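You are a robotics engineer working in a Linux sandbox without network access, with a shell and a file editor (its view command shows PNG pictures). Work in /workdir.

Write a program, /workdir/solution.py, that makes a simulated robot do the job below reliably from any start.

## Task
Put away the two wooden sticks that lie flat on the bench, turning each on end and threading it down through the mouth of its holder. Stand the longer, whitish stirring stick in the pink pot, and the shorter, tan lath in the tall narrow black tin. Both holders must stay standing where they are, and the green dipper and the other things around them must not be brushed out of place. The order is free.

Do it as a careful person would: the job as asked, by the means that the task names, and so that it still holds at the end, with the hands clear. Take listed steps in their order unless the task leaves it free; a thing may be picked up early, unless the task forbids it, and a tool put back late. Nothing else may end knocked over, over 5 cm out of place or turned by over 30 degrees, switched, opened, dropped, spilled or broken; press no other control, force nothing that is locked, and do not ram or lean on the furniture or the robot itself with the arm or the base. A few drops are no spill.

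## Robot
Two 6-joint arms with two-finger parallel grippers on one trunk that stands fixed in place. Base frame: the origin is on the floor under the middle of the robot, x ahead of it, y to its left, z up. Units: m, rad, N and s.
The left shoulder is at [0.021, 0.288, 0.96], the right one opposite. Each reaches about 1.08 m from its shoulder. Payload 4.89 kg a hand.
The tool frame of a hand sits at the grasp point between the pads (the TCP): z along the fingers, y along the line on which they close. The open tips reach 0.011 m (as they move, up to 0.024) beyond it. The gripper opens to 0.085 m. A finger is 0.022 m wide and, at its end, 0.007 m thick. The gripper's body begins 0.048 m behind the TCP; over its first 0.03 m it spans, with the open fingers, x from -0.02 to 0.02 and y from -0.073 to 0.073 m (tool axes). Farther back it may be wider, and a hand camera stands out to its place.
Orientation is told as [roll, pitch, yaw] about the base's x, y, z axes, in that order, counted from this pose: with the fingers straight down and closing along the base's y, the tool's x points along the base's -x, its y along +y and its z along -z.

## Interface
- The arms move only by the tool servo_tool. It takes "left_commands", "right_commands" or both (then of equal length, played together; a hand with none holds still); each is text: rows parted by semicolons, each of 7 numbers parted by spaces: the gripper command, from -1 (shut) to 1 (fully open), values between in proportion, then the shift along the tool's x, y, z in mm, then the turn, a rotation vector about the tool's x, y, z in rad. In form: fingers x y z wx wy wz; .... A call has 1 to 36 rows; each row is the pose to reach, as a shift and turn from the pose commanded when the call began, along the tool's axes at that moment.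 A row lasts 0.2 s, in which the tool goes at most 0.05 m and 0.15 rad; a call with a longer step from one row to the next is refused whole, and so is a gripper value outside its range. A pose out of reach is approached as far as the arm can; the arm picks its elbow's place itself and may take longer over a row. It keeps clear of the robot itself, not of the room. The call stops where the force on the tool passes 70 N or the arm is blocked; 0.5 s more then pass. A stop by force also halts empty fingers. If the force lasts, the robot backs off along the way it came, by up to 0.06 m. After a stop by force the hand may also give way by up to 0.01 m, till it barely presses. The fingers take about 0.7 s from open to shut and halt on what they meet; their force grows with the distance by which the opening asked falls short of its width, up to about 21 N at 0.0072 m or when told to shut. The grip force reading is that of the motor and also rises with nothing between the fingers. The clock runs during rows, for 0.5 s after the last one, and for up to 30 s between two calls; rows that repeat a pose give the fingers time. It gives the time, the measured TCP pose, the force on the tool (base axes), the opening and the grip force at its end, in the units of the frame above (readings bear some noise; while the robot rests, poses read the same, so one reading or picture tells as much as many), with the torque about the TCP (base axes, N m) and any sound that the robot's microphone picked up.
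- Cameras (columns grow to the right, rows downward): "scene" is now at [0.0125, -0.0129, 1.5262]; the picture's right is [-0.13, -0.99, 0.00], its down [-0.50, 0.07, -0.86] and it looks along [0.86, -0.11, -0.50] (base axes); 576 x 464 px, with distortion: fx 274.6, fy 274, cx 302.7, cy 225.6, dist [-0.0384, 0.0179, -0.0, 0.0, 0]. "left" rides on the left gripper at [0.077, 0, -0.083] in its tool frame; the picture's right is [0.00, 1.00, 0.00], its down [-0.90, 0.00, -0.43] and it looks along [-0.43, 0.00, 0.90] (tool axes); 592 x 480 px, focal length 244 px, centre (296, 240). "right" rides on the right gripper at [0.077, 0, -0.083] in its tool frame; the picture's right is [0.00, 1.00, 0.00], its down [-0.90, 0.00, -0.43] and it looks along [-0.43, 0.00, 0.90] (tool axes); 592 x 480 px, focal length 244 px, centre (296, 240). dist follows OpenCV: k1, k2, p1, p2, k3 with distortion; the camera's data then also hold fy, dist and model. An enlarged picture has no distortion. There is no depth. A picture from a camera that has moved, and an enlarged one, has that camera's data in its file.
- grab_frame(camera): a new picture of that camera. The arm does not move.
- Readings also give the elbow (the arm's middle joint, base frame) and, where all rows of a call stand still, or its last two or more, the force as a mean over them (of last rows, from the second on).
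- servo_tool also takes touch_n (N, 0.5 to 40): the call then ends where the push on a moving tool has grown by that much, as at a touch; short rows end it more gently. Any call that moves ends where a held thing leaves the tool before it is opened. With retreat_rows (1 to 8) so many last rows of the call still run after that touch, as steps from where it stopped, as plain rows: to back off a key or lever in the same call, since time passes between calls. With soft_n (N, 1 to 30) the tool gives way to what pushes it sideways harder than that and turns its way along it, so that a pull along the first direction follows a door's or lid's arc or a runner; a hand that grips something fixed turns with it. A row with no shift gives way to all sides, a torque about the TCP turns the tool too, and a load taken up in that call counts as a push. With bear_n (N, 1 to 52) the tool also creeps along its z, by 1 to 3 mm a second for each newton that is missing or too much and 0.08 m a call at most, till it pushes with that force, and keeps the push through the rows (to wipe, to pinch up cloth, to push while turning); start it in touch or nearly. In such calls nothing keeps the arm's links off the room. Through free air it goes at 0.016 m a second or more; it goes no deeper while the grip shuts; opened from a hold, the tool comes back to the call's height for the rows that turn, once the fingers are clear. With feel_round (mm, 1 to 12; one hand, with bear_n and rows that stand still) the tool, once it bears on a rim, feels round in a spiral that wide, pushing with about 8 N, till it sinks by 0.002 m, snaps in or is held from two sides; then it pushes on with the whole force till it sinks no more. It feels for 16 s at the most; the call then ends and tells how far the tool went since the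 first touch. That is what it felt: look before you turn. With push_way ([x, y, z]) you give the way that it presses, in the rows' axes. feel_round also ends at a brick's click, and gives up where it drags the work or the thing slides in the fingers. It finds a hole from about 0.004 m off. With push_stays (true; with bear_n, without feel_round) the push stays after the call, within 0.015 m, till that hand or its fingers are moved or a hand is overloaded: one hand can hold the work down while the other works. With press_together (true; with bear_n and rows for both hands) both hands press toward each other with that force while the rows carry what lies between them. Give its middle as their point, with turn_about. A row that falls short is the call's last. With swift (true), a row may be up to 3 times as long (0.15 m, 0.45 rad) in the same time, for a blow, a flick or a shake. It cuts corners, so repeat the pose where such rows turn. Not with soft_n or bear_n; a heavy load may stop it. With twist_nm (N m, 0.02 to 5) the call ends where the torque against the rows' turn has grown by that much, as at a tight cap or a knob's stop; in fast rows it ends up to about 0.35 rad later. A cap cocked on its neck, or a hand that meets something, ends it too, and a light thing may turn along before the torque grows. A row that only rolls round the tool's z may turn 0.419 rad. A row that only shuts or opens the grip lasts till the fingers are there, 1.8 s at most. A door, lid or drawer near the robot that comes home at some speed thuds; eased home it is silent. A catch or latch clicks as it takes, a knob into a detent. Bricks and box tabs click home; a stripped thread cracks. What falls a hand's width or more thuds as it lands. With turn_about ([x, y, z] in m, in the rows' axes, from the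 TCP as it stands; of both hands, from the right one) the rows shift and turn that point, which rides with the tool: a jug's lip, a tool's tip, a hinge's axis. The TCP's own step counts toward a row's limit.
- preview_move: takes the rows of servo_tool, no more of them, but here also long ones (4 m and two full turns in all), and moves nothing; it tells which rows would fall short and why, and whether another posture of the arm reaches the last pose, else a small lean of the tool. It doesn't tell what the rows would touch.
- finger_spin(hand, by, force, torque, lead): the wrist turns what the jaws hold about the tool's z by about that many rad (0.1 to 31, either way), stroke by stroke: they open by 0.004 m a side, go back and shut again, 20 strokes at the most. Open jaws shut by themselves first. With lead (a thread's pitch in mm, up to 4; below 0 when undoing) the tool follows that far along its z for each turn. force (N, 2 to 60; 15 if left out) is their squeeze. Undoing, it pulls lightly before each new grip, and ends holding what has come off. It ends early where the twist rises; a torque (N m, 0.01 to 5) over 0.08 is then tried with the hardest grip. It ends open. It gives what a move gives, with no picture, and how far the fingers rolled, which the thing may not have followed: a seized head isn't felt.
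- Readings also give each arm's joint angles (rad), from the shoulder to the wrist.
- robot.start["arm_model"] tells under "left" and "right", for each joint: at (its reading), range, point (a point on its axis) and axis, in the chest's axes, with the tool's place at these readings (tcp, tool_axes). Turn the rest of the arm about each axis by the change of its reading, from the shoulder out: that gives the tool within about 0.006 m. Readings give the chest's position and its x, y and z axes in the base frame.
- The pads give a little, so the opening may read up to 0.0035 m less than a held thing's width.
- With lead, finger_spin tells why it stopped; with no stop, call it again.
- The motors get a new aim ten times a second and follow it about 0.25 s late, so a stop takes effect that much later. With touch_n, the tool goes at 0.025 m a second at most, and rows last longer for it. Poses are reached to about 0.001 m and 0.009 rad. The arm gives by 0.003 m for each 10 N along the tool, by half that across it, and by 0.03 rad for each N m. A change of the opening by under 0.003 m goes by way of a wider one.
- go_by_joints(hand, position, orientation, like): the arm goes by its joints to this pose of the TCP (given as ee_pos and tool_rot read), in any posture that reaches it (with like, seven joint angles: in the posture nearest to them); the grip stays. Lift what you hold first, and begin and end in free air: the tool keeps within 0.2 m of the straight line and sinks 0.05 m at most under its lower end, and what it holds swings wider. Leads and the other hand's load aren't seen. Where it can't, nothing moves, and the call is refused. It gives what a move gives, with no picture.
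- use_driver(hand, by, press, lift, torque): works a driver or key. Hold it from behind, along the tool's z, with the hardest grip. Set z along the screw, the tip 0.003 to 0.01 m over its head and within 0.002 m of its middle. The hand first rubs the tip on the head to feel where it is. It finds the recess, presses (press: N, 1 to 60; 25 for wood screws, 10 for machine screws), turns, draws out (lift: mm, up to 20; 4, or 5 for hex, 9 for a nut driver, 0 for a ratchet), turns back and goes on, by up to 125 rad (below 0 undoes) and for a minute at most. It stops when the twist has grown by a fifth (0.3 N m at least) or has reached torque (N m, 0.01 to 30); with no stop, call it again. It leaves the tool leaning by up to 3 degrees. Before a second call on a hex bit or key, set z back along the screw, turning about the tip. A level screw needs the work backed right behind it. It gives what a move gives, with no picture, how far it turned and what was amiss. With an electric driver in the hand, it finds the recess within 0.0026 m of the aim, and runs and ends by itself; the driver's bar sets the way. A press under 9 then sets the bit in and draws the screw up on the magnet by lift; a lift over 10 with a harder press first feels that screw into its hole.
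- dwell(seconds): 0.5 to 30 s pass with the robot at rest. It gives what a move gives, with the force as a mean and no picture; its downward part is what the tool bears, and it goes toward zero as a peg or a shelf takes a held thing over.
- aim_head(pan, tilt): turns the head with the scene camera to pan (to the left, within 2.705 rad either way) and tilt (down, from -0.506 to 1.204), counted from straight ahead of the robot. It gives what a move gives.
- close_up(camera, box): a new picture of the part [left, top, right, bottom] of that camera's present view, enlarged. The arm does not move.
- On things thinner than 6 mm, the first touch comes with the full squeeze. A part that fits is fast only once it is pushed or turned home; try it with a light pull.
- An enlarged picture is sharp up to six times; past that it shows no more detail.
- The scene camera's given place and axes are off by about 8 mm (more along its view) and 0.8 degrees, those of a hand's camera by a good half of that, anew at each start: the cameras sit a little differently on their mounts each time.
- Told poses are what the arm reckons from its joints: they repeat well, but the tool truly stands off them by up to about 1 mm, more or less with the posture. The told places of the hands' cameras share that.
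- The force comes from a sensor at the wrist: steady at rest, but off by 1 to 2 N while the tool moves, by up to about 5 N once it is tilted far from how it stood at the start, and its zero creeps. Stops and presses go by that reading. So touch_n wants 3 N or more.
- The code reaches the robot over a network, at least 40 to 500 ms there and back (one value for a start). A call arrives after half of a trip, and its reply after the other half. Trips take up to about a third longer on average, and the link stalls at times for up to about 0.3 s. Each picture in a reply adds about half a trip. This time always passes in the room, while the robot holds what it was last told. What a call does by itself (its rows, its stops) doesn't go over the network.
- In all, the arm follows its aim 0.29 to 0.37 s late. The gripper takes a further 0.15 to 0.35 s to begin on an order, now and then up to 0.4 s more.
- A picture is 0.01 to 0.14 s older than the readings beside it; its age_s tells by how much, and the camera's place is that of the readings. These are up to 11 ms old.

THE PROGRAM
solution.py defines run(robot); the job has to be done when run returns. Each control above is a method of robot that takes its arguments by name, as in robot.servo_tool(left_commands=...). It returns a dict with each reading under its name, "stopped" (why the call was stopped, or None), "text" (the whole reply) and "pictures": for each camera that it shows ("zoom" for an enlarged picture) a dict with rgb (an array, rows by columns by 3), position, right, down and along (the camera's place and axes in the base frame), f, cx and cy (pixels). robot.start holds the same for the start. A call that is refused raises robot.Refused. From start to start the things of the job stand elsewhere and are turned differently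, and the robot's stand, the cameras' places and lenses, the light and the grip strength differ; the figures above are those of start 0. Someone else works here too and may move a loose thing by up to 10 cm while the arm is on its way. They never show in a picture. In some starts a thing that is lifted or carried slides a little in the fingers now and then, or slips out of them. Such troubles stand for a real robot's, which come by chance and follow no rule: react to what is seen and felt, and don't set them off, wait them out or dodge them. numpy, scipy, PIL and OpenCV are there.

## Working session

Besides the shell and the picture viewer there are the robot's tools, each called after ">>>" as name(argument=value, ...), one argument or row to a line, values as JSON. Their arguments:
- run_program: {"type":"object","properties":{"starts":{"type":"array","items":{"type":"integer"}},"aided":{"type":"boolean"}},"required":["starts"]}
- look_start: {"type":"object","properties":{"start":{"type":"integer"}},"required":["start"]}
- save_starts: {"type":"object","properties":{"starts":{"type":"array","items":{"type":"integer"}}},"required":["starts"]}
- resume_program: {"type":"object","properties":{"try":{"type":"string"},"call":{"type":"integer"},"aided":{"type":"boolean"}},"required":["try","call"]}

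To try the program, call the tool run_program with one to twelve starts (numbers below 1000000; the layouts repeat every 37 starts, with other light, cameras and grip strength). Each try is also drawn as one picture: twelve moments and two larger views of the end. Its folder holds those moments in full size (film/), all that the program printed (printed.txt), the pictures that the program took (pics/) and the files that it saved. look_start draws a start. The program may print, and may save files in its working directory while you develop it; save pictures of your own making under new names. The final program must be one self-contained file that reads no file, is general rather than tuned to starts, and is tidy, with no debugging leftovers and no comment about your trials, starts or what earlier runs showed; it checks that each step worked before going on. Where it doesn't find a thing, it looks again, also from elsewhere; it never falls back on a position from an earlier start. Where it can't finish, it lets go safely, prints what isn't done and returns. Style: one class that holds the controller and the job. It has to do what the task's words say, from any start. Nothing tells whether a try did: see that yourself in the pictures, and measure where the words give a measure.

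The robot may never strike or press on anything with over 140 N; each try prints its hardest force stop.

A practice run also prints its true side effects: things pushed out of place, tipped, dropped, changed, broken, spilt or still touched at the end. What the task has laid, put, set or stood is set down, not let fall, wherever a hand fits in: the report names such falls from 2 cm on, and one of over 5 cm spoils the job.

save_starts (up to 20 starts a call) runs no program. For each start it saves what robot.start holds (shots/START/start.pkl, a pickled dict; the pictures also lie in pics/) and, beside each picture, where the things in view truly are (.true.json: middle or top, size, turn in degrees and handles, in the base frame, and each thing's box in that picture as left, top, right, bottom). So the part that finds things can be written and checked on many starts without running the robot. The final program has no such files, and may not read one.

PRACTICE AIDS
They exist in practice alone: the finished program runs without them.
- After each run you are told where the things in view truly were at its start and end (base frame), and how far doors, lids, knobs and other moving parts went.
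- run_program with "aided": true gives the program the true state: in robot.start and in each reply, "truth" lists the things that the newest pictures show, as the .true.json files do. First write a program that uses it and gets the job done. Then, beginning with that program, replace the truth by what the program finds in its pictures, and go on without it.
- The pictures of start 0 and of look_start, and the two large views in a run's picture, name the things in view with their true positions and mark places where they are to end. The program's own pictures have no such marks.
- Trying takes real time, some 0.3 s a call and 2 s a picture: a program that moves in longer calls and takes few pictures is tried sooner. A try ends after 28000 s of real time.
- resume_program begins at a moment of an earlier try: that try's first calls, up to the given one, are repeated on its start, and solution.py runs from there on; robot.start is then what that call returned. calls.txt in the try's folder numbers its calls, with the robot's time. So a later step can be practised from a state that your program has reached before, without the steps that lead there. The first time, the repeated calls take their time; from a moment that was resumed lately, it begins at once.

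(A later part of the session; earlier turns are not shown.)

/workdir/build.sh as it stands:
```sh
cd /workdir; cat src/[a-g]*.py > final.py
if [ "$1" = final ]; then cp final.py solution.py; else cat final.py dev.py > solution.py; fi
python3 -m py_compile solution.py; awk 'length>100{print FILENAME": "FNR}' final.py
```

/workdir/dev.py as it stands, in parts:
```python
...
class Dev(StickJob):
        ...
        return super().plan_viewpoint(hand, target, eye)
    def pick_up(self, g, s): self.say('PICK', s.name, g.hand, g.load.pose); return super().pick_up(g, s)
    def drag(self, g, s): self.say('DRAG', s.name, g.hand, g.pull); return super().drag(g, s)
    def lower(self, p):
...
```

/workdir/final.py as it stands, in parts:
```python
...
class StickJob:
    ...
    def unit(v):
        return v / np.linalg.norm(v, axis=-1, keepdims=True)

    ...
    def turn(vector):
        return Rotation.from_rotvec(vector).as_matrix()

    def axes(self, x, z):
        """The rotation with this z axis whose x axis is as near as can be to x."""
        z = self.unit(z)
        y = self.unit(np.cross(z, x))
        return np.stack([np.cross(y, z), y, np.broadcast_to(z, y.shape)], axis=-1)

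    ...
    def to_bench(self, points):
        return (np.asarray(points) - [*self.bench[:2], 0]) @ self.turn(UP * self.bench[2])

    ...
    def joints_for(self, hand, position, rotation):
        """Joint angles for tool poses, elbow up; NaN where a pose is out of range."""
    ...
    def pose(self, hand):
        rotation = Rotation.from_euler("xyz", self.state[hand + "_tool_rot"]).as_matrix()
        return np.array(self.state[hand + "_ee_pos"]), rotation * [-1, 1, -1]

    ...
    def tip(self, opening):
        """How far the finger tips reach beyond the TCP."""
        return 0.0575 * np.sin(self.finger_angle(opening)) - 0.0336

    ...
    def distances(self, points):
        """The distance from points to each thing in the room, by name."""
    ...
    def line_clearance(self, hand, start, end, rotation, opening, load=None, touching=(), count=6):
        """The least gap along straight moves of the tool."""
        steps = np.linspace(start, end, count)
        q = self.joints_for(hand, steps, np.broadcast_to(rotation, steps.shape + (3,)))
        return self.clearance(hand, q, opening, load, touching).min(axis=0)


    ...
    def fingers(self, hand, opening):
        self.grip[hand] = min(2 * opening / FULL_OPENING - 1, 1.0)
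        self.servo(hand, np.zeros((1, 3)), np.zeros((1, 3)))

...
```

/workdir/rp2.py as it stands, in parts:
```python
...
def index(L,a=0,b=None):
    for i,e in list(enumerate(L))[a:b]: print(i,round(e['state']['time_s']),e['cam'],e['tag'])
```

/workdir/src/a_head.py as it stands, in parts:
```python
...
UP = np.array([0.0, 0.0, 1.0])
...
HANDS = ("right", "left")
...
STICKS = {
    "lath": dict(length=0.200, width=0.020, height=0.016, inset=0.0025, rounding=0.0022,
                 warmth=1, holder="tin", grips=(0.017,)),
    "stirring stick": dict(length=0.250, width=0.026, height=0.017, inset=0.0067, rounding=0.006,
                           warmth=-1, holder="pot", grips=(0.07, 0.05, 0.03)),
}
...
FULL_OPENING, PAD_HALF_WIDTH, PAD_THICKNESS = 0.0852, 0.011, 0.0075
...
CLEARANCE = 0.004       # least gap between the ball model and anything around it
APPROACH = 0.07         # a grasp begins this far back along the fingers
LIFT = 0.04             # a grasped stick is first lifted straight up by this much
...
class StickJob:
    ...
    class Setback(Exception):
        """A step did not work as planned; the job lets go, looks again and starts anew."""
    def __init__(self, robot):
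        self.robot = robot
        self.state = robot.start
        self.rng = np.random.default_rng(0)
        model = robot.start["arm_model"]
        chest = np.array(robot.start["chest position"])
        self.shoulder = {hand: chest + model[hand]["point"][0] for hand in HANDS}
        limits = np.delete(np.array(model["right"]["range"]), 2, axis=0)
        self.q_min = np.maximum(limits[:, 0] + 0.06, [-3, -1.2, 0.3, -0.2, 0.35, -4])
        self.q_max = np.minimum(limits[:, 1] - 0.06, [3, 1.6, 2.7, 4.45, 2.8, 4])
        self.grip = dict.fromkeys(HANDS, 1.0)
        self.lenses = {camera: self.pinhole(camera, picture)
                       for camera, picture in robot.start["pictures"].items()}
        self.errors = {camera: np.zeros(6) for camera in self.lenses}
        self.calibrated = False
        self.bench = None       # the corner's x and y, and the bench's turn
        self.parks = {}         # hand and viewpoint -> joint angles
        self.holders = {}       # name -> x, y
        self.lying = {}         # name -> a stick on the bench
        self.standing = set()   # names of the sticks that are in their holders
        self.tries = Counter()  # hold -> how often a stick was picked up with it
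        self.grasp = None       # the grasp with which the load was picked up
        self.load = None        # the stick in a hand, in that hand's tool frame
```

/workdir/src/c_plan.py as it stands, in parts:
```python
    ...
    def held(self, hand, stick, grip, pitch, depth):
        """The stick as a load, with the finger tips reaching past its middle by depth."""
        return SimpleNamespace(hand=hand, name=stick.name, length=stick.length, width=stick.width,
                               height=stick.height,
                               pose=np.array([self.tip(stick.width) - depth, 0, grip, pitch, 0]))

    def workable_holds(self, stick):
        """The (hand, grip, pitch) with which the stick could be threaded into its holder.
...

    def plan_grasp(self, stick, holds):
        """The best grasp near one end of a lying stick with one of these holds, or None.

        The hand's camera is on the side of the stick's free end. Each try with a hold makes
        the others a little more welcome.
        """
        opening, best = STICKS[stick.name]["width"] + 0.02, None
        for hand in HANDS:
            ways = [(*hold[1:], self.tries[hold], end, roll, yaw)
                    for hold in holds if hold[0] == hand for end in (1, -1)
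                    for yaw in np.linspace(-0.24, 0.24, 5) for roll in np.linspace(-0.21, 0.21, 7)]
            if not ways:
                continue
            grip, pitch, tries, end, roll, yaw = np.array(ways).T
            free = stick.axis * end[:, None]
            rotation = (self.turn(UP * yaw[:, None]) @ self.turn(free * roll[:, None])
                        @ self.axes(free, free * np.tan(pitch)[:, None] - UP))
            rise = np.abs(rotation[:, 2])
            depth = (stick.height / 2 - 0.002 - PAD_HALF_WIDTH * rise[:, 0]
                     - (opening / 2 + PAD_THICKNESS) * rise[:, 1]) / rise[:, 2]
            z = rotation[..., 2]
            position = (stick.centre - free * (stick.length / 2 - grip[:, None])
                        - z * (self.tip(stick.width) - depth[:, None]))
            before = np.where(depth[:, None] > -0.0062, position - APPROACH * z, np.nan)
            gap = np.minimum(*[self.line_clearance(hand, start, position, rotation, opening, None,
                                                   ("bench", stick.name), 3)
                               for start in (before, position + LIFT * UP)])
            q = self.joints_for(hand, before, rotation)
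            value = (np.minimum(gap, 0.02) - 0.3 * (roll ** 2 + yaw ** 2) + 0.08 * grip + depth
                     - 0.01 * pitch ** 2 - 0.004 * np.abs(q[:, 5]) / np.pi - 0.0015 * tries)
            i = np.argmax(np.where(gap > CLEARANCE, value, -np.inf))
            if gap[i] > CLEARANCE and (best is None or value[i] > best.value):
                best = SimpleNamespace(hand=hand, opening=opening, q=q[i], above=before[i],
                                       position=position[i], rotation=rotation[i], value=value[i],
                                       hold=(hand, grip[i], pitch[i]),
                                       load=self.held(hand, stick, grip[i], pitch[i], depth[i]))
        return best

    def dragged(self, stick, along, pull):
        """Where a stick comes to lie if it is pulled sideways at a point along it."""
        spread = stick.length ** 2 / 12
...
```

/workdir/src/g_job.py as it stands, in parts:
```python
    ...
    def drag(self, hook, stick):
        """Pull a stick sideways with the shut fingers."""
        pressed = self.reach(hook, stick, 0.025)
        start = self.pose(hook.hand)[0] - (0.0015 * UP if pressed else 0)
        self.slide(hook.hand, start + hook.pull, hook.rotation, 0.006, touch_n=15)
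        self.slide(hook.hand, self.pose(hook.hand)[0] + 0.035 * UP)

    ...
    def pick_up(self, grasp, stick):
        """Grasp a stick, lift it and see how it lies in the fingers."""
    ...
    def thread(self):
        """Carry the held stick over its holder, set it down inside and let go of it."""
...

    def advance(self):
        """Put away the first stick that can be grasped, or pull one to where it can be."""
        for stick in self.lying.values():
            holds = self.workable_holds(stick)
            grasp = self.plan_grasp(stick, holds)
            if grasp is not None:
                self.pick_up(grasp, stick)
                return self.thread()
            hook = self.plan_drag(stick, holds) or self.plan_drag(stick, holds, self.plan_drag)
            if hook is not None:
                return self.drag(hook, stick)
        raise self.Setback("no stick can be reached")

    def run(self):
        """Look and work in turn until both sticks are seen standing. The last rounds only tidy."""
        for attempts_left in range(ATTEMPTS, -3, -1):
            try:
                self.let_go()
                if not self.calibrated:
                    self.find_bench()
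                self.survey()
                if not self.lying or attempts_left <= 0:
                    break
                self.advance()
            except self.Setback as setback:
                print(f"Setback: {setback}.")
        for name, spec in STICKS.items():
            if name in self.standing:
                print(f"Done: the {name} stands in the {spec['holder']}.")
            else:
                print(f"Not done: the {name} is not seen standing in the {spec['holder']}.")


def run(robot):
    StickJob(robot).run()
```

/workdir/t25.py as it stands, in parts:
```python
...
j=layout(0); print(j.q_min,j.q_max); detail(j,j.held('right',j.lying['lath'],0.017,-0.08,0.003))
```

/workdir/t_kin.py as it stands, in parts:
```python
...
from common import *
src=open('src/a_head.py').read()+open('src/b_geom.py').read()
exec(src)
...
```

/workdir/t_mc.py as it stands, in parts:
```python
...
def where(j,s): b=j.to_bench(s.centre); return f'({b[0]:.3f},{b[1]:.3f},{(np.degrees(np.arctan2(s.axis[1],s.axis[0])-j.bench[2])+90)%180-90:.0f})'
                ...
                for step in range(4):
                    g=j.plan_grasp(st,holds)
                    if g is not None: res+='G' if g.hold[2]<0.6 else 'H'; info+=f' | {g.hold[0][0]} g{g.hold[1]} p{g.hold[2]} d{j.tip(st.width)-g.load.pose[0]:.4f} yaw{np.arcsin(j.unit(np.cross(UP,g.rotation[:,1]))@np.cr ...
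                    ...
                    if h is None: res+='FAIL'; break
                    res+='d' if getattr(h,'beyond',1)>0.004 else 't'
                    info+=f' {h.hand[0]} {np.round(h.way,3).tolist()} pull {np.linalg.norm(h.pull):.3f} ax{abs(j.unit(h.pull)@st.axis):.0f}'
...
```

```bash
cd /workdir && python3 - <<'EOF'
p='src/c_plan.py'; s=open(p).read()
a=s.index('    def plan_grasp')
s=s[:a]+'''    def plan_grasp(self, stick, holds):
        """The best grasp near one end of a lying stick with one of these holds, or None.

        The hand's camera is on the side of the stick's free end. Fingers that come askew swing
        the stick round as they shut. Each try with a hold makes the others more welcome.
        """
        opening, best = STICKS[stick.name]["width"] + 0.02, None
        for hand in HANDS:
            ways = [(*hold[1:], self.tries[hold], end, roll, yaw)
                    for hold in holds if hold[0] == hand for end in (1, -1)
                    for yaw in np.linspace(-0.24, 0.24, 5) for roll in np.linspace(-0.21, 0.21, 7)]
            if not ways:
                continue
            grip, pitch, tries, end, roll, yaw = np.array(ways).T
            free = stick.axis * end[:, None]
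            rotation = (self.turn(UP * yaw[:, None]) @ self.turn(free * roll[:, None])
                        @ self.axes(free, free * np.tan(pitch)[:, None] - UP))
            rise = np.abs(rotation[:, 2])
            depth = (stick.height / 2 - 0.002 - PAD_HALF_WIDTH * rise[:, 0]
                     - (opening / 2 + PAD_THICKNESS) * rise[:, 1]) / rise[:, 2]
            pinched = stick.centre - free * (stick.length / 2 - grip[:, None])
            position = pinched - rotation[..., 2] * (self.tip(stick.width) - depth[:, None])
            before = position - APPROACH * rotation[..., 2]
            gap = np.minimum(*[self.line_clearance(hand, start, position, rotation, opening, None,
                                                   ("bench", stick.name), 3)
                               for start in (before, position + LIFT * UP)])
            swung = (free + np.cross(UP * yaw[:, None], free)) * (stick.length - grip[:, None])
            room = self.room(stick, np.linspace(pinched, pinched + swung, 8)).min(0)
            gap[(depth < -0.0062) | (np.abs(yaw) > 0.01) & (room < stick.width)] = -1
            q = self.joints_for(hand, before, rotation)
            value = (np.minimum(gap, 0.02) - 0.3 * (roll ** 2 + yaw ** 2) + 0.08 * grip + depth
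                     - 0.01 * pitch ** 2 - 0.004 * np.abs(q[:, 5]) / np.pi - 0.0015 * tries)
            i = np.argmax(np.where(gap > CLEARANCE, value, -np.inf))
            if gap[i] > CLEARANCE and (best is None or value[i] > best.value):
                best = SimpleNamespace(hand=hand, opening=opening, q=q[i], above=before[i],
                                       position=position[i], rotation=rotation[i], value=value[i],
                                       hold=(hand, grip[i], pitch[i]), pull=None,
                                       load=self.held(hand, stick, grip[i], pitch[i], depth[i]))
        return best

    def room(self, stick, points, without=()):
        """How far points of a stick are from the nearest other thing on the bench."""
        return np.minimum.reduce([distance for name, distance in self.distances(points).items()
                                  if name not in ("bench", stick.name, *without)])

    def dragged(self, stick, along, pull):
        """Where a stick comes to lie if it is pulled at a point along it."""
        spread = stick.length ** 2 / 12
        share = spread / (spread + along ** 2)
        axis = self.unit(stick.axis + pull * share * along / spread)
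        return SimpleNamespace(**{**vars(stick), "centre": stick.centre + pull * share,
                                  "axis": axis})

    def slides_freely(self, stick, along, pull):
        """Whether the dragged stick stays on the bench and away from the other things."""
        stages = [self.dragged(stick, along, pull * f) for f in np.linspace(0, 1, 5)]
        points = np.array([s.centre + s.axis * np.linspace(-0.5, 0.5, 11)[:, None] * s.length
                           for s in stages])
        loose = self.room(stick, points, ["furniture"]).min(1)
        x = self.to_bench(points[-1])[:, 0]
        return (loose[1:].min() > min(0.035, loose[0]) and self.room(stick, points[-1]).min() > 0
                and x.min() > -0.02 and x.mean() > 0.035)

    def plan_hook(self, hand, stick, along, pull):
        """How the shut fingers reach behind the stick and pull it, or None.

        They lean toward the pull and to the side, and show the stick any of their four faces.
        """
        way = self.unit(pull)
        side = np.cross(UP, way)
        ways = itertools.product((0.015, 0.009, 0.003), np.arange(4) * np.pi / 2,
                                 (-0.4, 0, 0.2, 0.35, 0.5, 0.6, 0.7, 0.8), np.arange(-2, 3) * 0.4)
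        beyond, spin, lean, tilt = np.array(list(ways)).T[..., None]
        rotation = (self.axes(side, side * np.tan(tilt) - way * np.tan(lean) - UP)
                    @ self.turn(UP * spin))
        ahead, below = (np.abs(axis @ rotation)[:, :2] @ [[PAD_HALF_WIDTH], [PAD_THICKNESS]]
                        for axis in (way, UP))
        rear = (abs(way @ stick.axis) * stick.length + abs(side @ stick.axis) * stick.width) / 2
        position = (stick.centre + stick.axis * along - way * (rear + beyond + ahead)
                    + UP * (0.004 + below - stick.height / 2) - self.tip(0) * rotation[..., 2])
        above = position + 0.025 * UP
        before = above - 0.05 * rotation[..., 2]
        legs = ((before, above), (position, position + pull), (position + pull, above + pull))
        gap = np.minimum.reduce([self.line_clearance(hand, a, b, rotation, 0, None,
                                                     ("bench", stick.name), 3) for a, b in legs])
        if gap.max() <= CLEARANCE:
            return None
        q = self.joints_for(hand, before, rotation)
        overhang = (stick.height - 0.004) * np.tan(np.maximum(lean, 0))
        flaws = (np.maximum(overhang + 0.005 - beyond, 0) + 0.005 * np.abs(lean)
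                 + 0.01 * np.abs(tilt))
        value = np.minimum(gap - 0.012, 0) - flaws[:, 0] - 0.001 * np.abs(q[:, 5])
        i = np.argmax(np.where(gap > CLEARANCE, value, -np.inf))
        return SimpleNamespace(hand=hand, opening=0.0, q=q[i], above=above[i], position=position[i],
                               rotation=rotation[i], value=value[i], pull=pull, beyond=beyond[i,0], way=(beyond[i,0],spin[i,0],lean[i,0],tilt[i,0]), outcome=self.dragged(stick, along, pull))

    @staticmethod
    def best(plans):
        return max(filter(None, plans), key=lambda plan: plan.value, default=None)

    def plan_drag(self, stick, holds, plan_next):
        """The best pull, sideways or lengthwise, after which the next step can be planned."""
        across, plans = np.cross(UP, stick.axis), []
        ways = [(across, along) for along in (0, -0.25, 0.25, -0.42, 0.42)] + [(stick.axis, 0)]
        for sign, (way, along) in itertools.product((1, -1), ways):
            for distance in (0.025, 0.05, 0.075, 0.1, 0.13, 0.16):
                pull, point = sign * distance * way, along * stick.length
                if distance * abs(along) > 0.045 or not self.slides_freely(stick, point, pull):
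                    break
                hook = self.best(self.plan_hook(hand, stick, point, pull) for hand in HANDS)
                if hook is None:
                    break
                sequel = plan_next(self.dragged(stick, point, pull), holds)
                if sequel is not None:
                    hook.value += (sequel.value - 0.04 * distance - 0.03 * abs(along)
                                   - 0.01 * abs(way @ stick.axis) - 0.0015 * self.tries["drag"])
                    plans.append(hook)
        return self.best(plans)

    def plan_step(self, stick, holds):
        """A good grasp; else the better of a poor grasp and a pull that prepares one; or None."""
        grasp = self.plan_grasp(stick, holds)
        if grasp is not None and grasp.value > 0:
            return grasp
        return self.best([grasp, self.plan_drag(stick, holds, self.plan_grasp)])
'''
open(p,'w').write(s)
p='src/g_job.py'; s=open(p).read()
a=s.index('    def advance'); b=s.index('    def run(self)')
s=s[:a]+'''    def advance(self):
        """Put away the first stick that can be reached, or pull it to where it can be grasped."""
        for stick in self.lying.values():
            holds = self.workable_holds(stick)
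            plan = self.plan_step(stick, holds) or self.plan_drag(stick, holds, self.plan_step)
            if plan is not None and plan.pull is not None:
                return self.drag(plan, stick)
            if plan is not None:
                self.pick_up(plan, stick)
                return self.thread()
        raise self.Setback("no stick can be reached")

'''+s[b:]
s=s.replace('''        """Pull a stick sideways with the shut fingers."""
''','''        """Pull a stick over the bench with the shut fingers."""
        self.tries["drag"] += 1
''')
open(p,'w').write(s)
p='src/a_head.py'; s=open(p).read()
s=s.replace("# hold -> how often a stick was picked up with it","# how often each hold, and dragging, has been tried")
open(p,'w').write(s)
p='t_mc.py'; s=open(p).read()
a=s.index("                    g=j.plan_grasp"); b=s.index("                    res+='d'")
s=s[:a]+'''                    h=j.plan_step(st,holds) or j.plan_drag(st,holds,j.plan_step)
                    if h is None: res+='FAIL'; break
                    if h.pull is None:
                        g=h; res+='G' if g.value>0 else 'H'; info+=f' | {g.hold[0][0]} g{g.hold[1]} p{g.hold[2]} d{j.tip(st.width)-g.load.pose[0]:.4f} yaw{np.arcsin(j.unit(np.cross(UP,g.rotation[:,1]))@np.cross(UP,st.axis)):.2f} v{g.value*1000:.0f}'; break
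'''+s[b:]
open(p,'w').write(s)
EOF
export OMP_NUM_THREADS=1 OPENBLAS_NUM_THREADS=1; time (python3 t_mc.py 0 8 > a.txt & python3 t_mc.py 1 8 > b.txt; wait); cat a.txt b.txt | awk '{print $2,$5}' | sort | uniq -c; grep -h "FAIL\|dd\|tG\|td\| H" a.txt b.txt; awk '$3==0 && ($5!="G")' a.txt b.txt | sort -n
```

```text
      2 lath FAIL
    177 lath G
      3 lath H
    108 lath dG
      2 lath dH
      2 lath ddG
      1 lath tG
      1 lath ttG
      1 stir FAIL
    133 stir G
      1 stir H
     11 stir dG
      1 stir dtG
      1 stir tG
10 lath 6 8 ddG (0.267,0.158,9) 0.3 16.0 (0.348,0.088,49) r [0.015, 1.571, 0.7, 0.0] pull 0.050 ax0 r [0.015, 1.571, 0.7, 0.0] pull 0.100 ax0 | r g0.017 p0.0 d0.0022 yaw0.00 v14
18 lath 2 8 ttG (0.316,0.119,-25) 0.3 1.1 (0.264,0.175,-37) r [0.003, 3.142, -0.4, 0.4] pull 0.075 ax1 r [0.003, 1.571, 0.2, 0.4] pull 0.025 ax0 | r g0.017 p0.26 d0.0033 yaw-0.00 v15
20 stir 2 24 H (0.137,0.500,74) 0.8 0.8 (0.137,0.500,74) | r g0.03 p0.78 d-0.0017 yaw-0.00 v-3
22 stir 1 23 dtG (0.092,0.542,62) 0.9 10.3 (0.158,0.475,-83) r [0.009, 0.0, 0.0, -0.8] pull 0.075 ax1 r [0.003, 1.571, 0.8, 0.0] pull 0.100 ax0 | r g0.07 p0.0 d0.0065 yaw-0.00 v29
28 lath 1 8 ddG (0.374,0.096,-25) 0.3 1.1 (0.375,0.073,9) r [0.015, 0.0, 0.7, -0.4] pull 0.050 ax0 r [0.015, 0.0, 0.35, -0.4] pull 0.025 ax0 | r g0.017 p0.52 d0.0006 yaw0.00 v12
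30 stir 3 22 tG (0.099,0.580,-68) 0.8 2.2 (0.126,0.510,-68) r [0.003, 0.0, 0.0, -0.8] pull 0.075 ax1 | r g0.05 p0.0 d0.0065 yaw-0.00 v26
1 lath 2 8 tG (0.134,0.400,73) 0.2 1.9 (0.163,0.403,-84) r [0.003, 3.142, 0.8, 0.0] pull 0.050 ax0 | r g0.017 p0.26 d0.0033 yaw0.00 v22
21 lath 4 8 FAIL (0.353,0.175,-2) 0.3 2.0 (0.353,0.175,-2)
21 lath 6 8 H (0.367,0.163,-7) 0.3 0.3 (0.367,0.163,-7) | r g0.017 p0.52 d-0.0016 yaw0.24 v-21
25 lath 3 8 H (0.335,0.159,-9) 0.3 0.6 (0.335,0.159,-9) | r g0.017 p0.0 d0.0060 yaw-0.24 v-8
25 lath 4 8 FAIL (0.264,0.193,-23) 0.3 3.4 (0.264,0.193,-23)
25 stir 2 24 FAIL (0.163,0.534,-86) 1.0 3.2 (0.163,0.534,-86)
35 lath 3 8 H (0.397,0.163,5) 0.3 0.4 (0.397,0.163,5) | r g0.017 p0.52 d-0.0038 yaw0.00 v-3
0 lath 0 8 dG (0.115,0.160,-28) 0.3 4.9 (0.128,0.105,13) r [0.015, 0.0, 0.5, 0.0] pull 0.100 ax0 | r g0.017 p0.0 d0.0060 yaw0.00 v24
0 stir 0 24 dG (0.080,0.317,-86) 0.9 10.9 (0.154,0.323,-86) r [0.009, 3.142, 0.6, 0.0] pull 0.075 ax0 | r g0.07 p0.0 d0.0065 yaw-0.00 v30
1 lath 0 8 dG (0.125,0.338,73) 0.2 2.7 (0.153,0.341,-84) r [0.009, 3.142, 0.6, 0.0] pull 0.050 ax0 | r g0.017 p0.0 d0.0060 yaw0.00 v25
2 lath 0 8 dG (0.234,0.111,-29) 0.3 3.2 (0.246,0.055,12) r [0.015, 0.0, 0.6, 0.0] pull 0.100 ax0 | r g0.017 p0.26 d0.0033 yaw0.00 v20
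3 lath 0 8 dG (0.188,0.115,28) 0.2 2.9 (0.212,0.071,28) r [0.015, 0.0, 0.6, 0.0] pull 0.050 ax0 | r g0.017 p0.0 d0.0041 yaw0.00 v14
8 stir 0 24 dG (0.070,0.432,-84) 0.8 7.9 (0.144,0.440,-84) r [0.015, 1.571, 0.8, 0.0] pull 0.075 ax0 | r g0.07 p0.0 d0.0065 yaw-0.00 v30
9 lath 0 3 dG (0.137,0.120,16) 0.2 1.8 (0.158,0.048,16) l [0.015, 1.571, 0.5, -0.4] pull 0.075 ax0 | l g0.017 p0.26 d0.0033 yaw-0.12 v16
10 lath 0 8 dG (0.259,0.098,70) 0.3 1.8 (0.279,0.079,47) r [0.015, 0.0, 0.5, 0.0] pull 0.050 ax0 | r g0.017 p0.0 d0.0041 yaw0.00 v8
13 lath 0 8 dG (0.174,0.143,-44) 0.2 3.0 (0.165,0.101,-11) r [0.015, 0.0, 0.5, 0.0] pull 0.075 ax0 | r g0.017 p0.0 d0.0060 yaw-0.00 v24
14 lath 0 8 dG (0.094,0.174,-3) 0.3 4.5 (0.089,0.075,-3) r [0.015, 0.0, 0.5, 0.0] pull 0.100 ax0 | r g0.017 p0.0 d0.0060 yaw-0.00 v24
25 stir 0 24 dG (0.099,0.448,66) 1.0 4.2 (0.141,0.451,-87) r [0.015, 1.571, 0.7, 0.0] pull 0.075 ax0 | r g0.07 p0.0 d0.0065 yaw-0.00 v29
28 lath 0 8 dG (0.272,0.176,10) 0.3 2.1 (0.285,0.103,10) r [0.015, 0.0, 0.5, -0.4] pull 0.075 ax0 | r g0.017 p0.0 d0.0041 yaw-0.00 v13
29 lath 0 6 dG (0.213,0.199,19) 0.2 1.9 (0.229,0.152,19) r [0.015, 1.571, 0.5, -0.4] pull 0.050 ax0 | r g0.017 p0.0 d0.0041 yaw-0.00 v21
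33 lath 0 8 dG (0.283,0.092,84) 0.3 2.6 (0.259,0.106,61) r [0.009, 4.712, -0.4, -0.4] pull 0.050 ax0 | r g0.017 p0.0 d0.0041 yaw0.00 v11
35 stir 0 24 dG (0.105,0.453,89) 1.0 7.8 (0.154,0.453,89) r [0.009, 1.571, 0.8, 0.0] pull 0.050 ax0 | r g0.03 p0.26 d0.0038 yaw-0.00 v24
36 lath 0 8 dG (0.080,0.181,81) 0.3 3.8 (0.154,0.170,81) r [0.015, 1.571, 0.35, 0.0] pull 0.075 ax0 | r g0.017 p0.0 d0.0060 yaw-0.00 v26
real	4m44.991s
user	7m44.744s
sys	0m13.430s
```

```bash
cd /workdir && sed -i "s/self.say('DRAG', s.name, g.hand, g.pull)/self.say('DRAG', s.name, g.hand, g.pull, np.array(getattr(g, 'way', 0)), getattr(g, 'outcome', s).centre)/; s/self.say('PICK', s.name, g.hand, g.load.pose)/self.say('PICK', s.name, g.hand, g.load.pose, round(g.value, 3))/" dev.py && bash build.sh; python3 -c "
print([(l, 37*40+l) for l in (0,1,2,3,8,10,13,14,25)])"
```

```text
final.py: 580
final.py: 1138
final.py: 1228
[(0, 1480), (1, 1481), (2, 1482), (3, 1483), (8, 1488), (10, 1490), (13, 1493), (14, 1494), (25, 1505)]
```

>>> run_program(
  starts=[1102,1108,1119,1480,1481,1482,1483,1488,1490,1493,1494,1505],
)

```text
start 1102: the program ran to its end; ended at 426 s after 223 calls; force stops 0; side effects: none; picture: runs/014_start1102/film.png
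truly, at the start (base frame, m): stirring stick middle [0.811, -0.139, 0.858], turned 94.0 degrees; wooden lath middle [1.007, -0.427, 0.858], turned 19.0 degrees; dark tin top [0.92, 0.094, 0.854], turned 7.0 degrees; green dipper middle [1.052, -0.028, 1.014], turned 122.0 degrees; pink pot middle [0.82, 0.128, 0.925], turned 176.0 degrees; ladle middle [0.831, 0.431, 0.973], turned 99.0 degrees
truly, at the end (base frame, m): stirring stick middle [0.829, 0.132, 0.979], turned 30.0 degrees; wooden lath middle [0.919, 0.095, 0.954], turned 131.0 degrees; dark tin top [0.92, 0.094, 0.854], turned 7.0 degrees; green dipper middle [1.052, -0.028, 1.014], turned 122.0 degrees; grey rag middle [1.049, -0.214, 1.017], turned -120.0 degrees; ladle middle [0.831, 0.431, 0.973], turned 99.0 degrees; pink pot middle [0.82, 0.128, 0.925], turned 176.0 degrees
Setback: the lath is not in the fingers.
Setback: there is no clear route for the right arm.
Setback: the right arm was stopped in row 12 (right hand): the held thing left the tool; the commanded pose is now the measured one.
Setback: the stirring stick is not in the fingers.
Done: the lath stands in the tin.
Done: the stirring stick stands in the pot.

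start 1108: the program ran to its end; ended at 254 s after 114 calls; force stops 0; side effects: none; picture: runs/014_start1108/film.png
truly, at the start (base frame, m): stirring stick middle [0.832, -0.176, 0.858], turned -91.0 degrees; pink pot top [0.737, 0.1, 0.854], turned -81.0 degrees; wooden lath middle [0.984, -0.47, 0.858], turned -172.0 degrees; dark tin top [0.72, -0.006, 0.854], turned 91.0 degrees; green dipper middle [0.952, -0.078, 1.014], turned 122.0 degrees; pink pot middle [0.737, 0.1, 0.925], turned -81.0 degrees; ladle middle [0.731, 0.381, 0.973], turned 99.0 degrees; tall tin middle [0.72, -0.006, 0.935], turned 91.0 degrees; slurry basin middle [0.783, 0.447, 0.959], turned -90.0 degrees; grey bottle middle [1.024, 0.197, 1.008], turned -176.0 degrees; grey rag middle [0.949, -0.264, 1.017], turned -120.0 degrees; rusty corner iron middle [1.008, -0.045, 1.016], turned -78.0 degrees
truly, at the end (base frame, m): stirring stick middle [0.736, 0.099, 0.979], turned 27.0 degrees; wooden lath middle [0.718, -0.006, 0.954], turned 33.0 degrees; dark tin top [0.72, -0.006, 0.854], turned 91.0 degrees; green dipper middle [0.952, -0.078, 1.014], turned 122.0 degrees; grey rag middle [0.949, -0.264, 1.017], turned -120.0 degrees; ladle middle [0.731, 0.381, 0.973], turned 99.0 degrees; pink pot middle [0.737, 0.1, 0.925], turned -81.0 degrees
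Setback: the stirring stick has been moved.
Done: the lath stands in the tin.
Done: the stirring stick stands in the pot.

start 1119: the program ran to its end; ended at 302 s after 134 calls; force stops 0; side effects: none; picture: runs/014_start1119/film.png
truly, at the start (base frame, m): stirring stick middle [0.653, 0.345, 0.858], turned 142.0 degrees; pink pot top [0.443, 0.583, 0.854], turned 133.0 degrees; wooden lath middle [1.001, 0.181, 0.858], turned -119.0 degrees; dark tin top [0.547, 0.523, 0.854], turned -9.0 degrees; green dipper middle [0.728, 0.619, 1.014], turned 167.0 degrees; tall tin middle [0.547, 0.523, 0.935], turned -9.0 degrees; pink pot middle [0.443, 0.583, 0.925], turned 133.0 degrees; rusty corner iron middle [0.745, 0.681, 1.016], turned -33.0 degrees; grey bottle middle [0.585, 0.864, 1.008], turned -131.0 degrees; round wooden lid middle [0.827, 0.587, 0.986], turned -45.0 degrees; upturned steel tray middle [0.794, 0.674, 0.912], turned -45.0 degrees; grey rag middle [0.857, 0.485, 1.017], turned -75.0 degrees; slurry basin middle [0.238, 0.87, 0.959], turned -45.0 degrees
truly, at the end (base frame, m): stirring stick middle [0.443, 0.582, 0.979], turned -139.0 degrees; pink pot top [0.443, 0.583, 0.854], turned 133.0 degrees; wooden lath middle [0.547, 0.522, 0.954], turned -112.0 degrees; dark tin top [0.547, 0.523, 0.854], turned -9.0 degrees; green dipper middle [0.728, 0.619, 1.014], turned 167.0 degrees; grey rag middle [0.857, 0.485, 1.017], turned -75.0 degrees; pink pot middle [0.443, 0.583, 0.925], turned 133.0 degrees; tall tin middle [0.547, 0.523, 0.935], turned -9.0 degrees
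Setback: the lath has been moved.
Done: the lath stands in the tin.
Done: the stirring stick stands in the pot.

start 1480: the program ran to its end; ended at 252 s after 137 calls; force stops 0; side effects: none; picture: runs/014_start1480/film.png
truly, at the start (base frame, m): stirring stick middle [0.832, -0.256, 0.858], turned -86.0 degrees; wooden lath middle [0.805, -0.474, 0.858], turned -167.0 degrees; dark tin top [0.714, 0.031, 0.854], turned -118.0 degrees; green dipper middle [0.952, -0.028, 1.014], turned 122.0 degrees; tall tin middle [0.714, 0.031, 0.935], turned -118.0 degrees; pink pot middle [0.773, 0.151, 0.925], turned -4.0 degrees; grey rag middle [0.949, -0.214, 1.017], turned -120.0 degrees; ladle middle [0.731, 0.431, 0.973], turned 99.0 degrees
truly, at the end (base frame, m): stirring stick middle [0.774, 0.152, 0.979], turned 12.0 degrees; wooden lath middle [0.715, 0.032, 0.954], turned -144.0 degrees; dark tin top [0.714, 0.031, 0.854], turned -118.0 degrees; green dipper middle [0.952, -0.028, 1.014], turned 122.0 degrees; grey rag middle [0.949, -0.214, 1.017], turned -120.0 degrees; ladle middle [0.731, 0.431, 0.973], turned 99.0 degrees; pink pot middle [0.773, 0.151, 0.925], turned -4.0 degrees
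Done: the lath stands in the tin.
Done: the stirring stick stands in the pot.

start 1481: the program ran to its end; ended at 181 s after 105 calls; force stops 0; side effects: none; picture: runs/014_start1481/film.png
truly, at the start (base frame, m): stirring stick middle [0.779, -0.141, 0.858], turned 76.0 degrees; pink pot top [0.83, 0.2, 0.854], turned -90.0 degrees; wooden lath middle [0.881, -0.238, 0.858], turned -84.0 degrees; dark tin top [0.825, 0.073, 0.854], turned 124.0 degrees; green dipper middle [1.002, -0.028, 1.014], turned 122.0 degrees; pink pot middle [0.83, 0.2, 0.925], turned -90.0 degrees; tall tin middle [0.825, 0.073, 0.935], turned 124.0 degrees; ladle middle [0.781, 0.432, 0.973], turned 99.0 degrees
truly, at the end (base frame, m): stirring stick middle [0.832, 0.2, 0.979], turned 22.0 degrees; pink pot top [0.83, 0.2, 0.854], turned -90.0 degrees; wooden lath middle [0.829, 0.076, 0.954], turned 40.0 degrees; dark tin top [0.825, 0.073, 0.854], turned 124.0 degrees; green dipper middle [1.002, -0.028, 1.014], turned 122.0 degrees; grey rag middle [0.999, -0.213, 1.017], turned -120.0 degrees; ladle middle [0.781, 0.432, 0.973], turned 99.0 degrees; pink pot middle [0.83, 0.2, 0.925], turned -90.0 degrees
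Setback: the lath has been moved.
Done: the lath stands in the tin.
Done: the stirring stick stands in the pot.

start 1482: the program ran to its end; ended at 238 s after 126 calls; force stops 0; side effects: none; picture: runs/014_start1482/film.png
truly, at the start (base frame, m): stirring stick middle [0.737, -0.366, 0.858], turned 94.0 degrees; pink pot top [0.773, 0.048, 0.854], turned 98.0 degrees; wooden lath middle [0.923, -0.623, 0.858], turned -168.0 degrees; dark tin top [0.784, -0.088, 0.854], turned -110.0 degrees; green dipper middle [0.952, -0.128, 1.014], turned 122.0 degrees; pink pot middle [0.773, 0.048, 0.925], turned 98.0 degrees; tall tin middle [0.784, -0.088, 0.935], turned -110.0 degrees; ladle middle [0.731, 0.332, 0.973], turned 99.0 degrees; grey rag middle [0.949, -0.313, 1.017], turned -120.0 degrees; slurry basin middle [0.783, 0.397, 0.959], turned -90.0 degrees
truly, at the end (base frame, m): stirring stick middle [0.774, 0.049, 0.979], turned 47.0 degrees; wooden lath middle [0.784, -0.086, 0.954], turned 82.0 degrees; dark tin top [0.784, -0.088, 0.854], turned -110.0 degrees; green dipper middle [0.952, -0.128, 1.014], turned 122.0 degrees; grey rag middle [0.949, -0.313, 1.017], turned -120.0 degrees; ladle middle [0.731, 0.332, 0.973], turned 99.0 degrees; pink pot middle [0.773, 0.048, 0.925], turned 98.0 degrees
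Setback: the lath is not in the fingers.
Done: the lath stands in the tin.
Done: the stirring stick stands in the pot.

start 1483: the program ran to its end; ended at 222 s after 123 calls; force stops 0; side effects: none; picture: runs/014_start1483/film.png
truly, at the start (base frame, m): stirring stick middle [0.712, -0.321, 0.858], turned -74.0 degrees; wooden lath middle [0.889, -0.558, 0.858], turned -152.0 degrees; dark tin top [0.78, -0.024, 0.854], turned -167.0 degrees; green dipper middle [0.952, -0.078, 1.014], turned 122.0 degrees; pink pot middle [0.795, 0.115, 0.925], turned 164.0 degrees; tall tin middle [0.78, -0.024, 0.935], turned -167.0 degrees; ladle middle [0.731, 0.382, 0.973], turned 99.0 degrees; slurry basin middle [0.783, 0.447, 0.959], turned -90.0 degrees
truly, at the end (base frame, m): stirring stick middle [0.797, 0.115, 0.979], turned -124.0 degrees; wooden lath middle [0.78, -0.027, 0.954], turned 99.0 degrees; dark tin top [0.78, -0.024, 0.854], turned -167.0 degrees; green dipper middle [0.952, -0.078, 1.014], turned 122.0 degrees; grey rag middle [0.949, -0.263, 1.017], turned -120.0 degrees; ladle middle [0.731, 0.382, 0.973], turned 99.0 degrees; pink pot middle [0.795, 0.115, 0.925], turned 164.0 degrees
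Setback: the right arm was stopped in row 10 (right hand): the held thing left the tool; the commanded pose is now the measured one.
Done: the lath stands in the tin.
Done: the stirring stick stands in the pot.

start 1488: the program ran to its end; ended at 235 s after 126 calls; force stops 0; side effects: none; picture: runs/014_start1488/film.png
truly, at the start (base frame, m): stirring stick middle [0.822, -0.189, 0.858], turned -84.0 degrees; pink pot top [0.758, 0.122, 0.854], turned 40.0 degrees; wooden lath middle [0.899, -0.505, 0.858], turned -6.0 degrees; dark tin top [0.741, 0.003, 0.854], turned 96.0 degrees; green dipper middle [0.952, -0.078, 1.014], turned 122.0 degrees; pink pot middle [0.758, 0.122, 0.925], turned 40.0 degrees; tall tin middle [0.741, 0.003, 0.935], turned 96.0 degrees; grey rag middle [0.949, -0.264, 1.017], turned -120.0 degrees; ladle middle [0.731, 0.381, 0.973], turned 99.0 degrees
truly, at the end (base frame, m): stirring stick middle [0.758, 0.122, 0.979], turned 30.0 degrees; wooden lath middle [0.741, 0.005, 0.954], turned -149.0 degrees; dark tin top [0.741, 0.003, 0.854], turned 96.0 degrees; green dipper middle [0.952, -0.078, 1.014], turned 122.0 degrees; grey rag middle [0.949, -0.264, 1.017], turned -120.0 degrees; ladle middle [0.731, 0.381, 0.973], turned 99.0 degrees; pink pot middle [0.758, 0.122, 0.925], turned 40.0 degrees
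Setback: the lath is not in the fingers.
Done: the lath stands in the tin.
Done: the stirring stick stands in the pot.

start 1490: the program ran to its end; ended at 311 s after 143 calls; force stops 0; side effects: none; picture: runs/014_start1490/film.png
truly, at the start (base frame, m): stirring stick middle [0.74, -0.258, 0.858], turned 56.0 degrees; pink pot top [0.75, 0.122, 0.854], turned 39.0 degrees; wooden lath middle [0.957, -0.55, 0.858], turned 47.0 degrees; dark tin top [0.722, -0.057, 0.854], turned -40.0 degrees; green dipper middle [0.952, -0.078, 1.014], turned 122.0 degrees; pink pot middle [0.75, 0.122, 0.925], turned 39.0 degrees; tall tin middle [0.722, -0.057, 0.935], turned -40.0 degrees; ladle middle [0.731, 0.382, 0.973], turned 99.0 degrees; slurry basin middle [0.783, 0.447, 0.959], turned -90.0 degrees; grey bottle middle [1.024, 0.197, 1.008], turned -176.0 degrees; rusty corner iron middle [1.008, -0.045, 1.016], turned -78.0 degrees
truly, at the end (base frame, m): stirring stick middle [0.751, 0.122, 0.979], turned -139.0 degrees; wooden lath middle [0.721, -0.056, 0.954], turned -29.0 degrees; dark tin top [0.722, -0.057, 0.854], turned -40.0 degrees; green dipper middle [0.952, -0.078, 1.014], turned 122.0 degrees; grey rag middle [0.949, -0.263, 1.017], turned -120.0 degrees; ladle middle [0.731, 0.382, 0.973], turned 99.0 degrees; pink pot middle [0.75, 0.122, 0.925], turned 39.0 degrees; tall tin middle [0.722, -0.057, 0.935], turned -40.0 degrees
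Setback: the lath has been moved.
Setback: the right arm was stopped in row 10 (right hand): the held thing left the tool; the commanded pose is now the measured one.
Done: the lath stands in the tin.
Done: the stirring stick stands in the pot.

start 1493: the program ran to its end; ended at 1686 s after 712 calls; force stops 0; side effects: none; picture: runs/014_start1493/film.png
truly, at the start (base frame, m): stirring stick middle [0.704, -0.18, 0.858], turned -98.0 degrees; wooden lath middle [0.843, -0.478, 0.858], turned 169.0 degrees; dark tin top [0.708, 0.094, 0.854], turned 93.0 degrees; green dipper middle [0.952, -0.028, 1.014], turned 122.0 degrees; tall tin middle [0.708, 0.094, 0.935], turned 93.0 degrees; pink pot middle [0.768, 0.201, 0.925], turned 0.0 degrees; grey rag middle [0.949, -0.214, 1.017], turned -120.0 degrees; ladle middle [0.731, 0.431, 0.973], turned 99.0 degrees
truly, at the end (base frame, m): stirring stick middle [0.704, -0.18, 0.858], turned -98.0 degrees; wooden lath middle [0.859, -0.432, 0.858], turned 144.0 degrees; dark tin top [0.708, 0.094, 0.854], turned 93.0 degrees; green dipper middle [0.952, -0.028, 1.014], turned 122.0 degrees; grey rag middle [0.949, -0.214, 1.017], turned -120.0 degrees; pink pot middle [0.768, 0.201, 0.925], turned 0.0 degrees; ladle middle [0.731, 0.431, 0.973], turned 99.0 degrees; tall tin middle [0.708, 0.094, 0.935], turned 93.0 degrees
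Setback: the lath has been moved.
Setback: the lath has been moved.
Setback: the lath has been moved.
Setback: the lath has been moved.
Setback: the lath has been moved.
Setback: the lath has been moved.
Setback: the lath has been moved.
Setback: the lath has been moved.
Setback: the lath has been moved.
Setback: the lath has been moved.
Setback: the lath has been moved.
Setback: the lath has been moved.
Setback: the lath has been moved.
Setback: the lath has been moved.
Setback: the lath has been moved.
Setback: the lath has been moved.
Setback: the lath has been moved.
Setback: the lath has been moved.
Setback: the lath has been moved.
Setback: the lath has been moved.
Setback: the lath has been moved.
Setback: the lath has been moved.
Setback: the lath has been moved.
Setback: the lath has been moved.
Setback: the lath has been moved.
Setback: the lath has been moved.
Setback: the lath has been moved.
Setback: the lath has been moved.
Setback: the lath has been moved.
Not done: the lath is not seen standing in the tin.
Not done: the stirring stick is not seen standing in the pot.

start 1494: the program ran to its end; ended at 266 s after 118 calls; force stops 0; side effects: none; picture: runs/014_start1494/film.png
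truly, at the start (base frame, m): stirring stick middle [0.763, -0.204, 0.858], turned 105.0 degrees; wooden lath middle [0.766, -0.554, 0.858], turned 177.0 degrees; dark tin top [0.774, -0.026, 0.854], turned -166.0 degrees; green dipper middle [0.952, -0.078, 1.014], turned 122.0 degrees; pink pot middle [0.75, 0.107, 0.925], turned 49.0 degrees; tall tin middle [0.774, -0.026, 0.935], turned -166.0 degrees; ladle middle [0.731, 0.382, 0.973], turned 99.0 degrees
truly, at the end (base frame, m): stirring stick middle [0.751, 0.106, 0.979], turned -152.0 degrees; wooden lath middle [0.776, -0.028, 0.954], turned -44.0 degrees; dark tin top [0.774, -0.026, 0.854], turned -166.0 degrees; green dipper middle [0.952, -0.078, 1.014], turned 122.0 degrees; grey rag middle [0.949, -0.263, 1.017], turned -120.0 degrees; ladle middle [0.731, 0.382, 0.973], turned 99.0 degrees; pink pot middle [0.75, 0.107, 0.925], turned 48.0 degrees
Setback: the fingers met something on their way to the stirring stick.
Done: the lath stands in the tin.
Done: the stirring stick stands in the pot.

start 1505: the program ran to its end; ended at 248 s after 139 calls; force stops 0; side effects: none; picture: runs/014_start1505/film.png
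truly, at the start (base frame, m): stirring stick middle [0.819, -0.128, 0.858], turned -87.0 degrees; pink pot top [0.743, 0.183, 0.854], turned 8.0 degrees; wooden lath middle [0.942, -0.474, 0.858], turned -22.0 degrees; dark tin top [0.747, 0.037, 0.854], turned 137.0 degrees; green dipper middle [0.952, -0.028, 1.014], turned 122.0 degrees; pink pot middle [0.743, 0.183, 0.925], turned 8.0 degrees; tall tin middle [0.747, 0.037, 0.935], turned 137.0 degrees; ladle middle [0.731, 0.432, 0.973], turned 99.0 degrees
truly, at the end (base frame, m): stirring stick middle [0.74, 0.18, 0.979], turned 70.0 degrees; wooden lath middle [0.747, 0.039, 0.954], turned -101.0 degrees; dark tin top [0.747, 0.037, 0.854], turned 137.0 degrees; green dipper middle [0.952, -0.028, 1.014], turned 122.0 degrees; grey rag middle [0.949, -0.213, 1.017], turned -120.0 degrees; pink pot middle [0.743, 0.183, 0.925], turned 7.0 degrees; ladle middle [0.731, 0.432, 0.973], turned 99.0 degrees; tall tin middle [0.747, 0.037, 0.935], turned 137.0 degrees
Setback: the lath has been moved.
Done: the lath stands in the tin.
Done: the stirring stick stands in the pot.
```

```bash
cd /workdir; grep -v "q holder\|q standi" runs/014_start1493/notes.txt | head -30; cat > t23.py <<'EOF'
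from rp2 import *
j,L=load('014_start1493'); index(L,17,36)
EOF
python3 t23.py; for s in 1102 1108 1119 1481 1490 1494 1505; do echo == $s; grep -B3 "SETBACK" runs/014_start$s/notes.txt | cut -c1-200; done
```

```text
12   q bench_ 0.78 [ 0.674 -0.579 -0.   ]
26 SURVEY
26   lying [('lath', array([ 0.846, -0.479,  2.958]), 1.64, 0.02)]
26 ELSEWHERE 1
41   lying [('lath', array([ 0.844, -0.479, -0.179]), 1.82, 0.02)]
41 ELSEWHERE 2
55   lying [('lath', array([ 0.842, -0.478,  2.969]), 0.75, 0.02), ('stir', array([ 0.706, -0.178,  1.471]), 0.21, 0.026)]
68 DRAG lath right [ 0.013  0.074 -0.   ] [0.015 0.    0.5   0.   ] [ 0.849 -0.436  0.858]
80   lying [('lath', array([ 0.845, -0.478, -0.193]), 0.31, 0.02), ('stir', array([ 0.706, -0.181,  1.428]), 0.47, 0.026)]
88   lying [('lath', array([ 0.709, -0.156,  1.44 ]), 0.51, 0.02)]
88 SETBACK the lath has been moved
93 SURVEY
99   lying [('lath', array([ 0.843, -0.479,  2.951]), 1.76, 0.02), ('stir', array([ 0.706, -0.178,  1.437]), 0.03, 0.026)]
99 DRAG lath right [ 0.014  0.074 -0.   ] [0.015 0.    0.5   0.   ] [ 0.852 -0.437  0.858]
115   lying [('lath', array([ 0.84 , -0.477,  2.953]), 0.4, 0.02), ('stir', array([ 0.706, -0.181,  1.429]), 0.5, 0.026)]
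124   lying [('lath', array([ 0.709, -0.156,  1.44 ]), 0.5, 0.02)]
124 SETBACK the lath has been moved
129 SURVEY
134   lying [('lath', array([ 0.845, -0.479,  2.958]), 1.78, 0.02)]
134 ELSEWHERE 1
145   lying [('lath', array([ 0.84 , -0.478,  2.958]), 2.02, 0.016)]
145 ELSEWHERE 2
159   lying [('lath', array([ 0.842, -0.478, -0.18 ]), 0.79, 0.02), ('stir', array([ 0.706, -0.179,  1.47 ]), 0.17, 0.026)]
172 DRAG lath right [ 0.013  0.074 -0.   ] [0.015 0.    0.5   0.   ] [ 0.85  -0.436  0.858]
182   lying [('lath', array([ 0.844, -0.478,  2.959]), 0.39, 0.02), ('stir', array([ 0.706, -0.181,  1.425]), 0.47, 0.026)]
191   lying [('lath', array([ 0.709, -0.157,  1.434]), 0.51, 0.02)]
191 SETBACK the lath has been moved
196 SURVEY
201   lying [('lath', array([ 0.844, -0.479,  2.962]), 1.69, 0.02), ('stir', array([ 0.706, -0.178,  1.44 ]), 0.25, 0.026)]
201 DRAG lath right [ 0.013  0.074 -0.   ] [0.015 0.    0.5   0.   ] [ 0.851 -0.436  0.858]
17 80 scene drag reach confirm overview
18 80 right drag reach confirm overview
19 80 left drag reach confirm overview
20 88 scene drag reach confirm overview
21 88 right drag reach confirm overview
22 88 left drag reach confirm overview
23 99 scene run survey survey overview
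24 99 right run survey survey overview
25 99 left run survey survey overview
26 115 scene drag reach confirm overview
27 115 right drag reach confirm overview
28 115 left drag reach confirm overview
29 124 scene drag reach confirm overview
30 124 right drag reach confirm overview
31 124 left drag reach confirm overview
32 134 scene run survey survey overview
33 134 right run survey survey overview
34 134 left run survey survey overview
35 145 scene run survey survey overview
== 1102
74   lying [('lath', array([ 0.991, -0.393,  0.461]), 1.05, 0.02), ('stir', array([ 0.812, -0.141,  1.646]), 0.24, 0.026)]
81   lying [('lath', array([ 1.007, -0.385,  0.463]), 0.18, 0.02), ('stir', array([ 0.812, -0.139,  1.649]), 0.04, 0.026)]
87   stop right stopped in row 5 (right hand): the held thing left [ 0.921 -0.427  0.918] [-0.5, -0.7, -0.1]
87 SETBACK the lath is not in the fingers
--
116   lying [('lath', array([ 0.992, -0.396,  0.459]), 1.03, 0.02), ('stir', array([ 0.812, -0.141,  1.647]), 0.51, 0.026)]
123   lying [('lath', array([ 1.01 , -0.387,  0.461]), 0.2, 0.02), ('stir', array([ 0.812, -0.143,  1.648]), 0.46, 0.026)]
129   load True [ 0.021 -0.     0.021  0.001 -0.002] q [[0.55, 0.46, 0.52], [0.78, 0.56, 0.93]] w 0.0205
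129 SETBACK there is no clear route for the right arm
--
175   lying [('lath', array([ 1.018, -0.384,  0.453]), 0.28, 0.02), ('stir', array([ 0.813, -0.143,  1.647]), 0.63, 0.026)]
182   load True [ 0.021  0.     0.022 -0.002 -0.   ] q [[0.55, 0.48, 0.45], [0.79, 0.6, 0.91]] w 0.0205
188   stop right stopped in row 12 (right hand): the held thing lef [ 0.835 -0.455  0.989] [-0.2, -1.7, -0.4]
188 SETBACK the right arm was stopped in row 12 (right hand): the held thing left the tool; the commanded pose is now the measured one
--
332 PICK stirring stick right [0.017 0.    0.07  0.    0.   ] 0.03
340   lying [('stir', array([ 0.811, -0.142,  1.651]), 0.3, 0.026)]
346   lying []
351 SETBACK the stirring stick is not in the fingers
== 1108
109   lying [('stir', array([ 0.835, -0.175,  1.549]), 1.04, 0.026)]
109 DRAG stirring stick right [-0.05   0.001  0.   ] [0.003 1.571 0.8   0.   ] [ 0.785 -0.174  0.858]
129   lying [('stir', array([ 0.842, -0.241,  1.545]), 0.51, 0.026)]
129 SETBACK the stirring stick has been moved
== 1119
27 DRAG lath left [-0.066  0.036  0.   ] [ 0.015  1.571  0.6   -0.4  ] [0.937 0.217 0.858]
53   lying [('lath', array([1.001, 0.181, 1.065]), 1.21, 0.02)]
61   lying [('lath', array([1.034, 0.253, 1.054]), 0.68, 0.02)]
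61 SETBACK the lath has been moved
== 1481
23 DRAG lath right [-0.05  -0.006  0.   ] [0.009 3.142 0.6   0.   ] [ 0.853 -0.242  0.858]
39   lying [('lath', array([ 0.881, -0.24 ,  1.683]), 2.29, 0.02), ('stir', array([ 0.78 , -0.14 ,  1.324]), 1.24, 0.026)]
46   lying [('lath', array([ 0.817, -0.309,  1.688]), 0.99, 0.02), ('stir', array([ 0.78 , -0.14 ,  1.325]), 1.26, 0.026)]
46 SETBACK the lath has been moved
== 1490
44   lying [('lath', array([ 0.956, -0.55 ,  0.824]), 1.34, 0.02), ('stir', array([ 0.742, -0.259,  0.978]), 0.92, 0.026)]
53   stop right stopped in row 5 (right hand): the force on the to [ 1.008 -0.529  0.884] [0.2, -1.0, 0.3]
53   lying [('lath', array([ 1.027, -0.49 ,  0.787]), 0.27, 0.02), ('stir', array([ 0.742, -0.259,  0.978]), 0.92, 0.026)]
53 SETBACK the lath has been moved
--
127   lying [('stir', array([ 0.742, -0.259,  0.977]), 0.93, 0.026)]
135   load True [ 0.018  0.001  0.019 -0.007 -0.002] q [[0.61, 0.44, 0.21], [0.75, 0.55, 0.88]] w 0.0199
143   stop right stopped in row 10 (right hand): the held thing lef [ 0.915 -0.483  0.979] [-0.1, -0.7, -0.4]
143 SETBACK the right arm was stopped in row 10 (right hand): the held thing left the tool; the commanded pose is now the measured one
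== 1494
158 PICK stirring stick right [0.017 0.    0.05  0.    0.   ] 0.028
172   lying [('stir', array([ 0.763, -0.206,  1.839]), 1.18, 0.026)]
180   stop right stopped in row 13 (right hand): the force on the t [ 0.743 -0.13   0.888] [-0.3, -0.4, 1.7]
180 SETBACK the fingers met something on their way to the stirring stick
== 1505
21 PICK lath right [0.023 0.    0.017 0.52  0.   ] 0.014
37   lying [('lath', array([ 0.942, -0.474,  2.756]), 1.33, 0.02), ('stir', array([ 0.82 , -0.129,  1.617]), 1.0, 0.026)]
44   lying [('lath', array([ 0.997, -0.524,  2.765]), 0.02, 0.02), ('stir', array([ 0.82 , -0.128,  1.619]), 1.03, 0.026)]
44 SETBACK the lath has been moved
```

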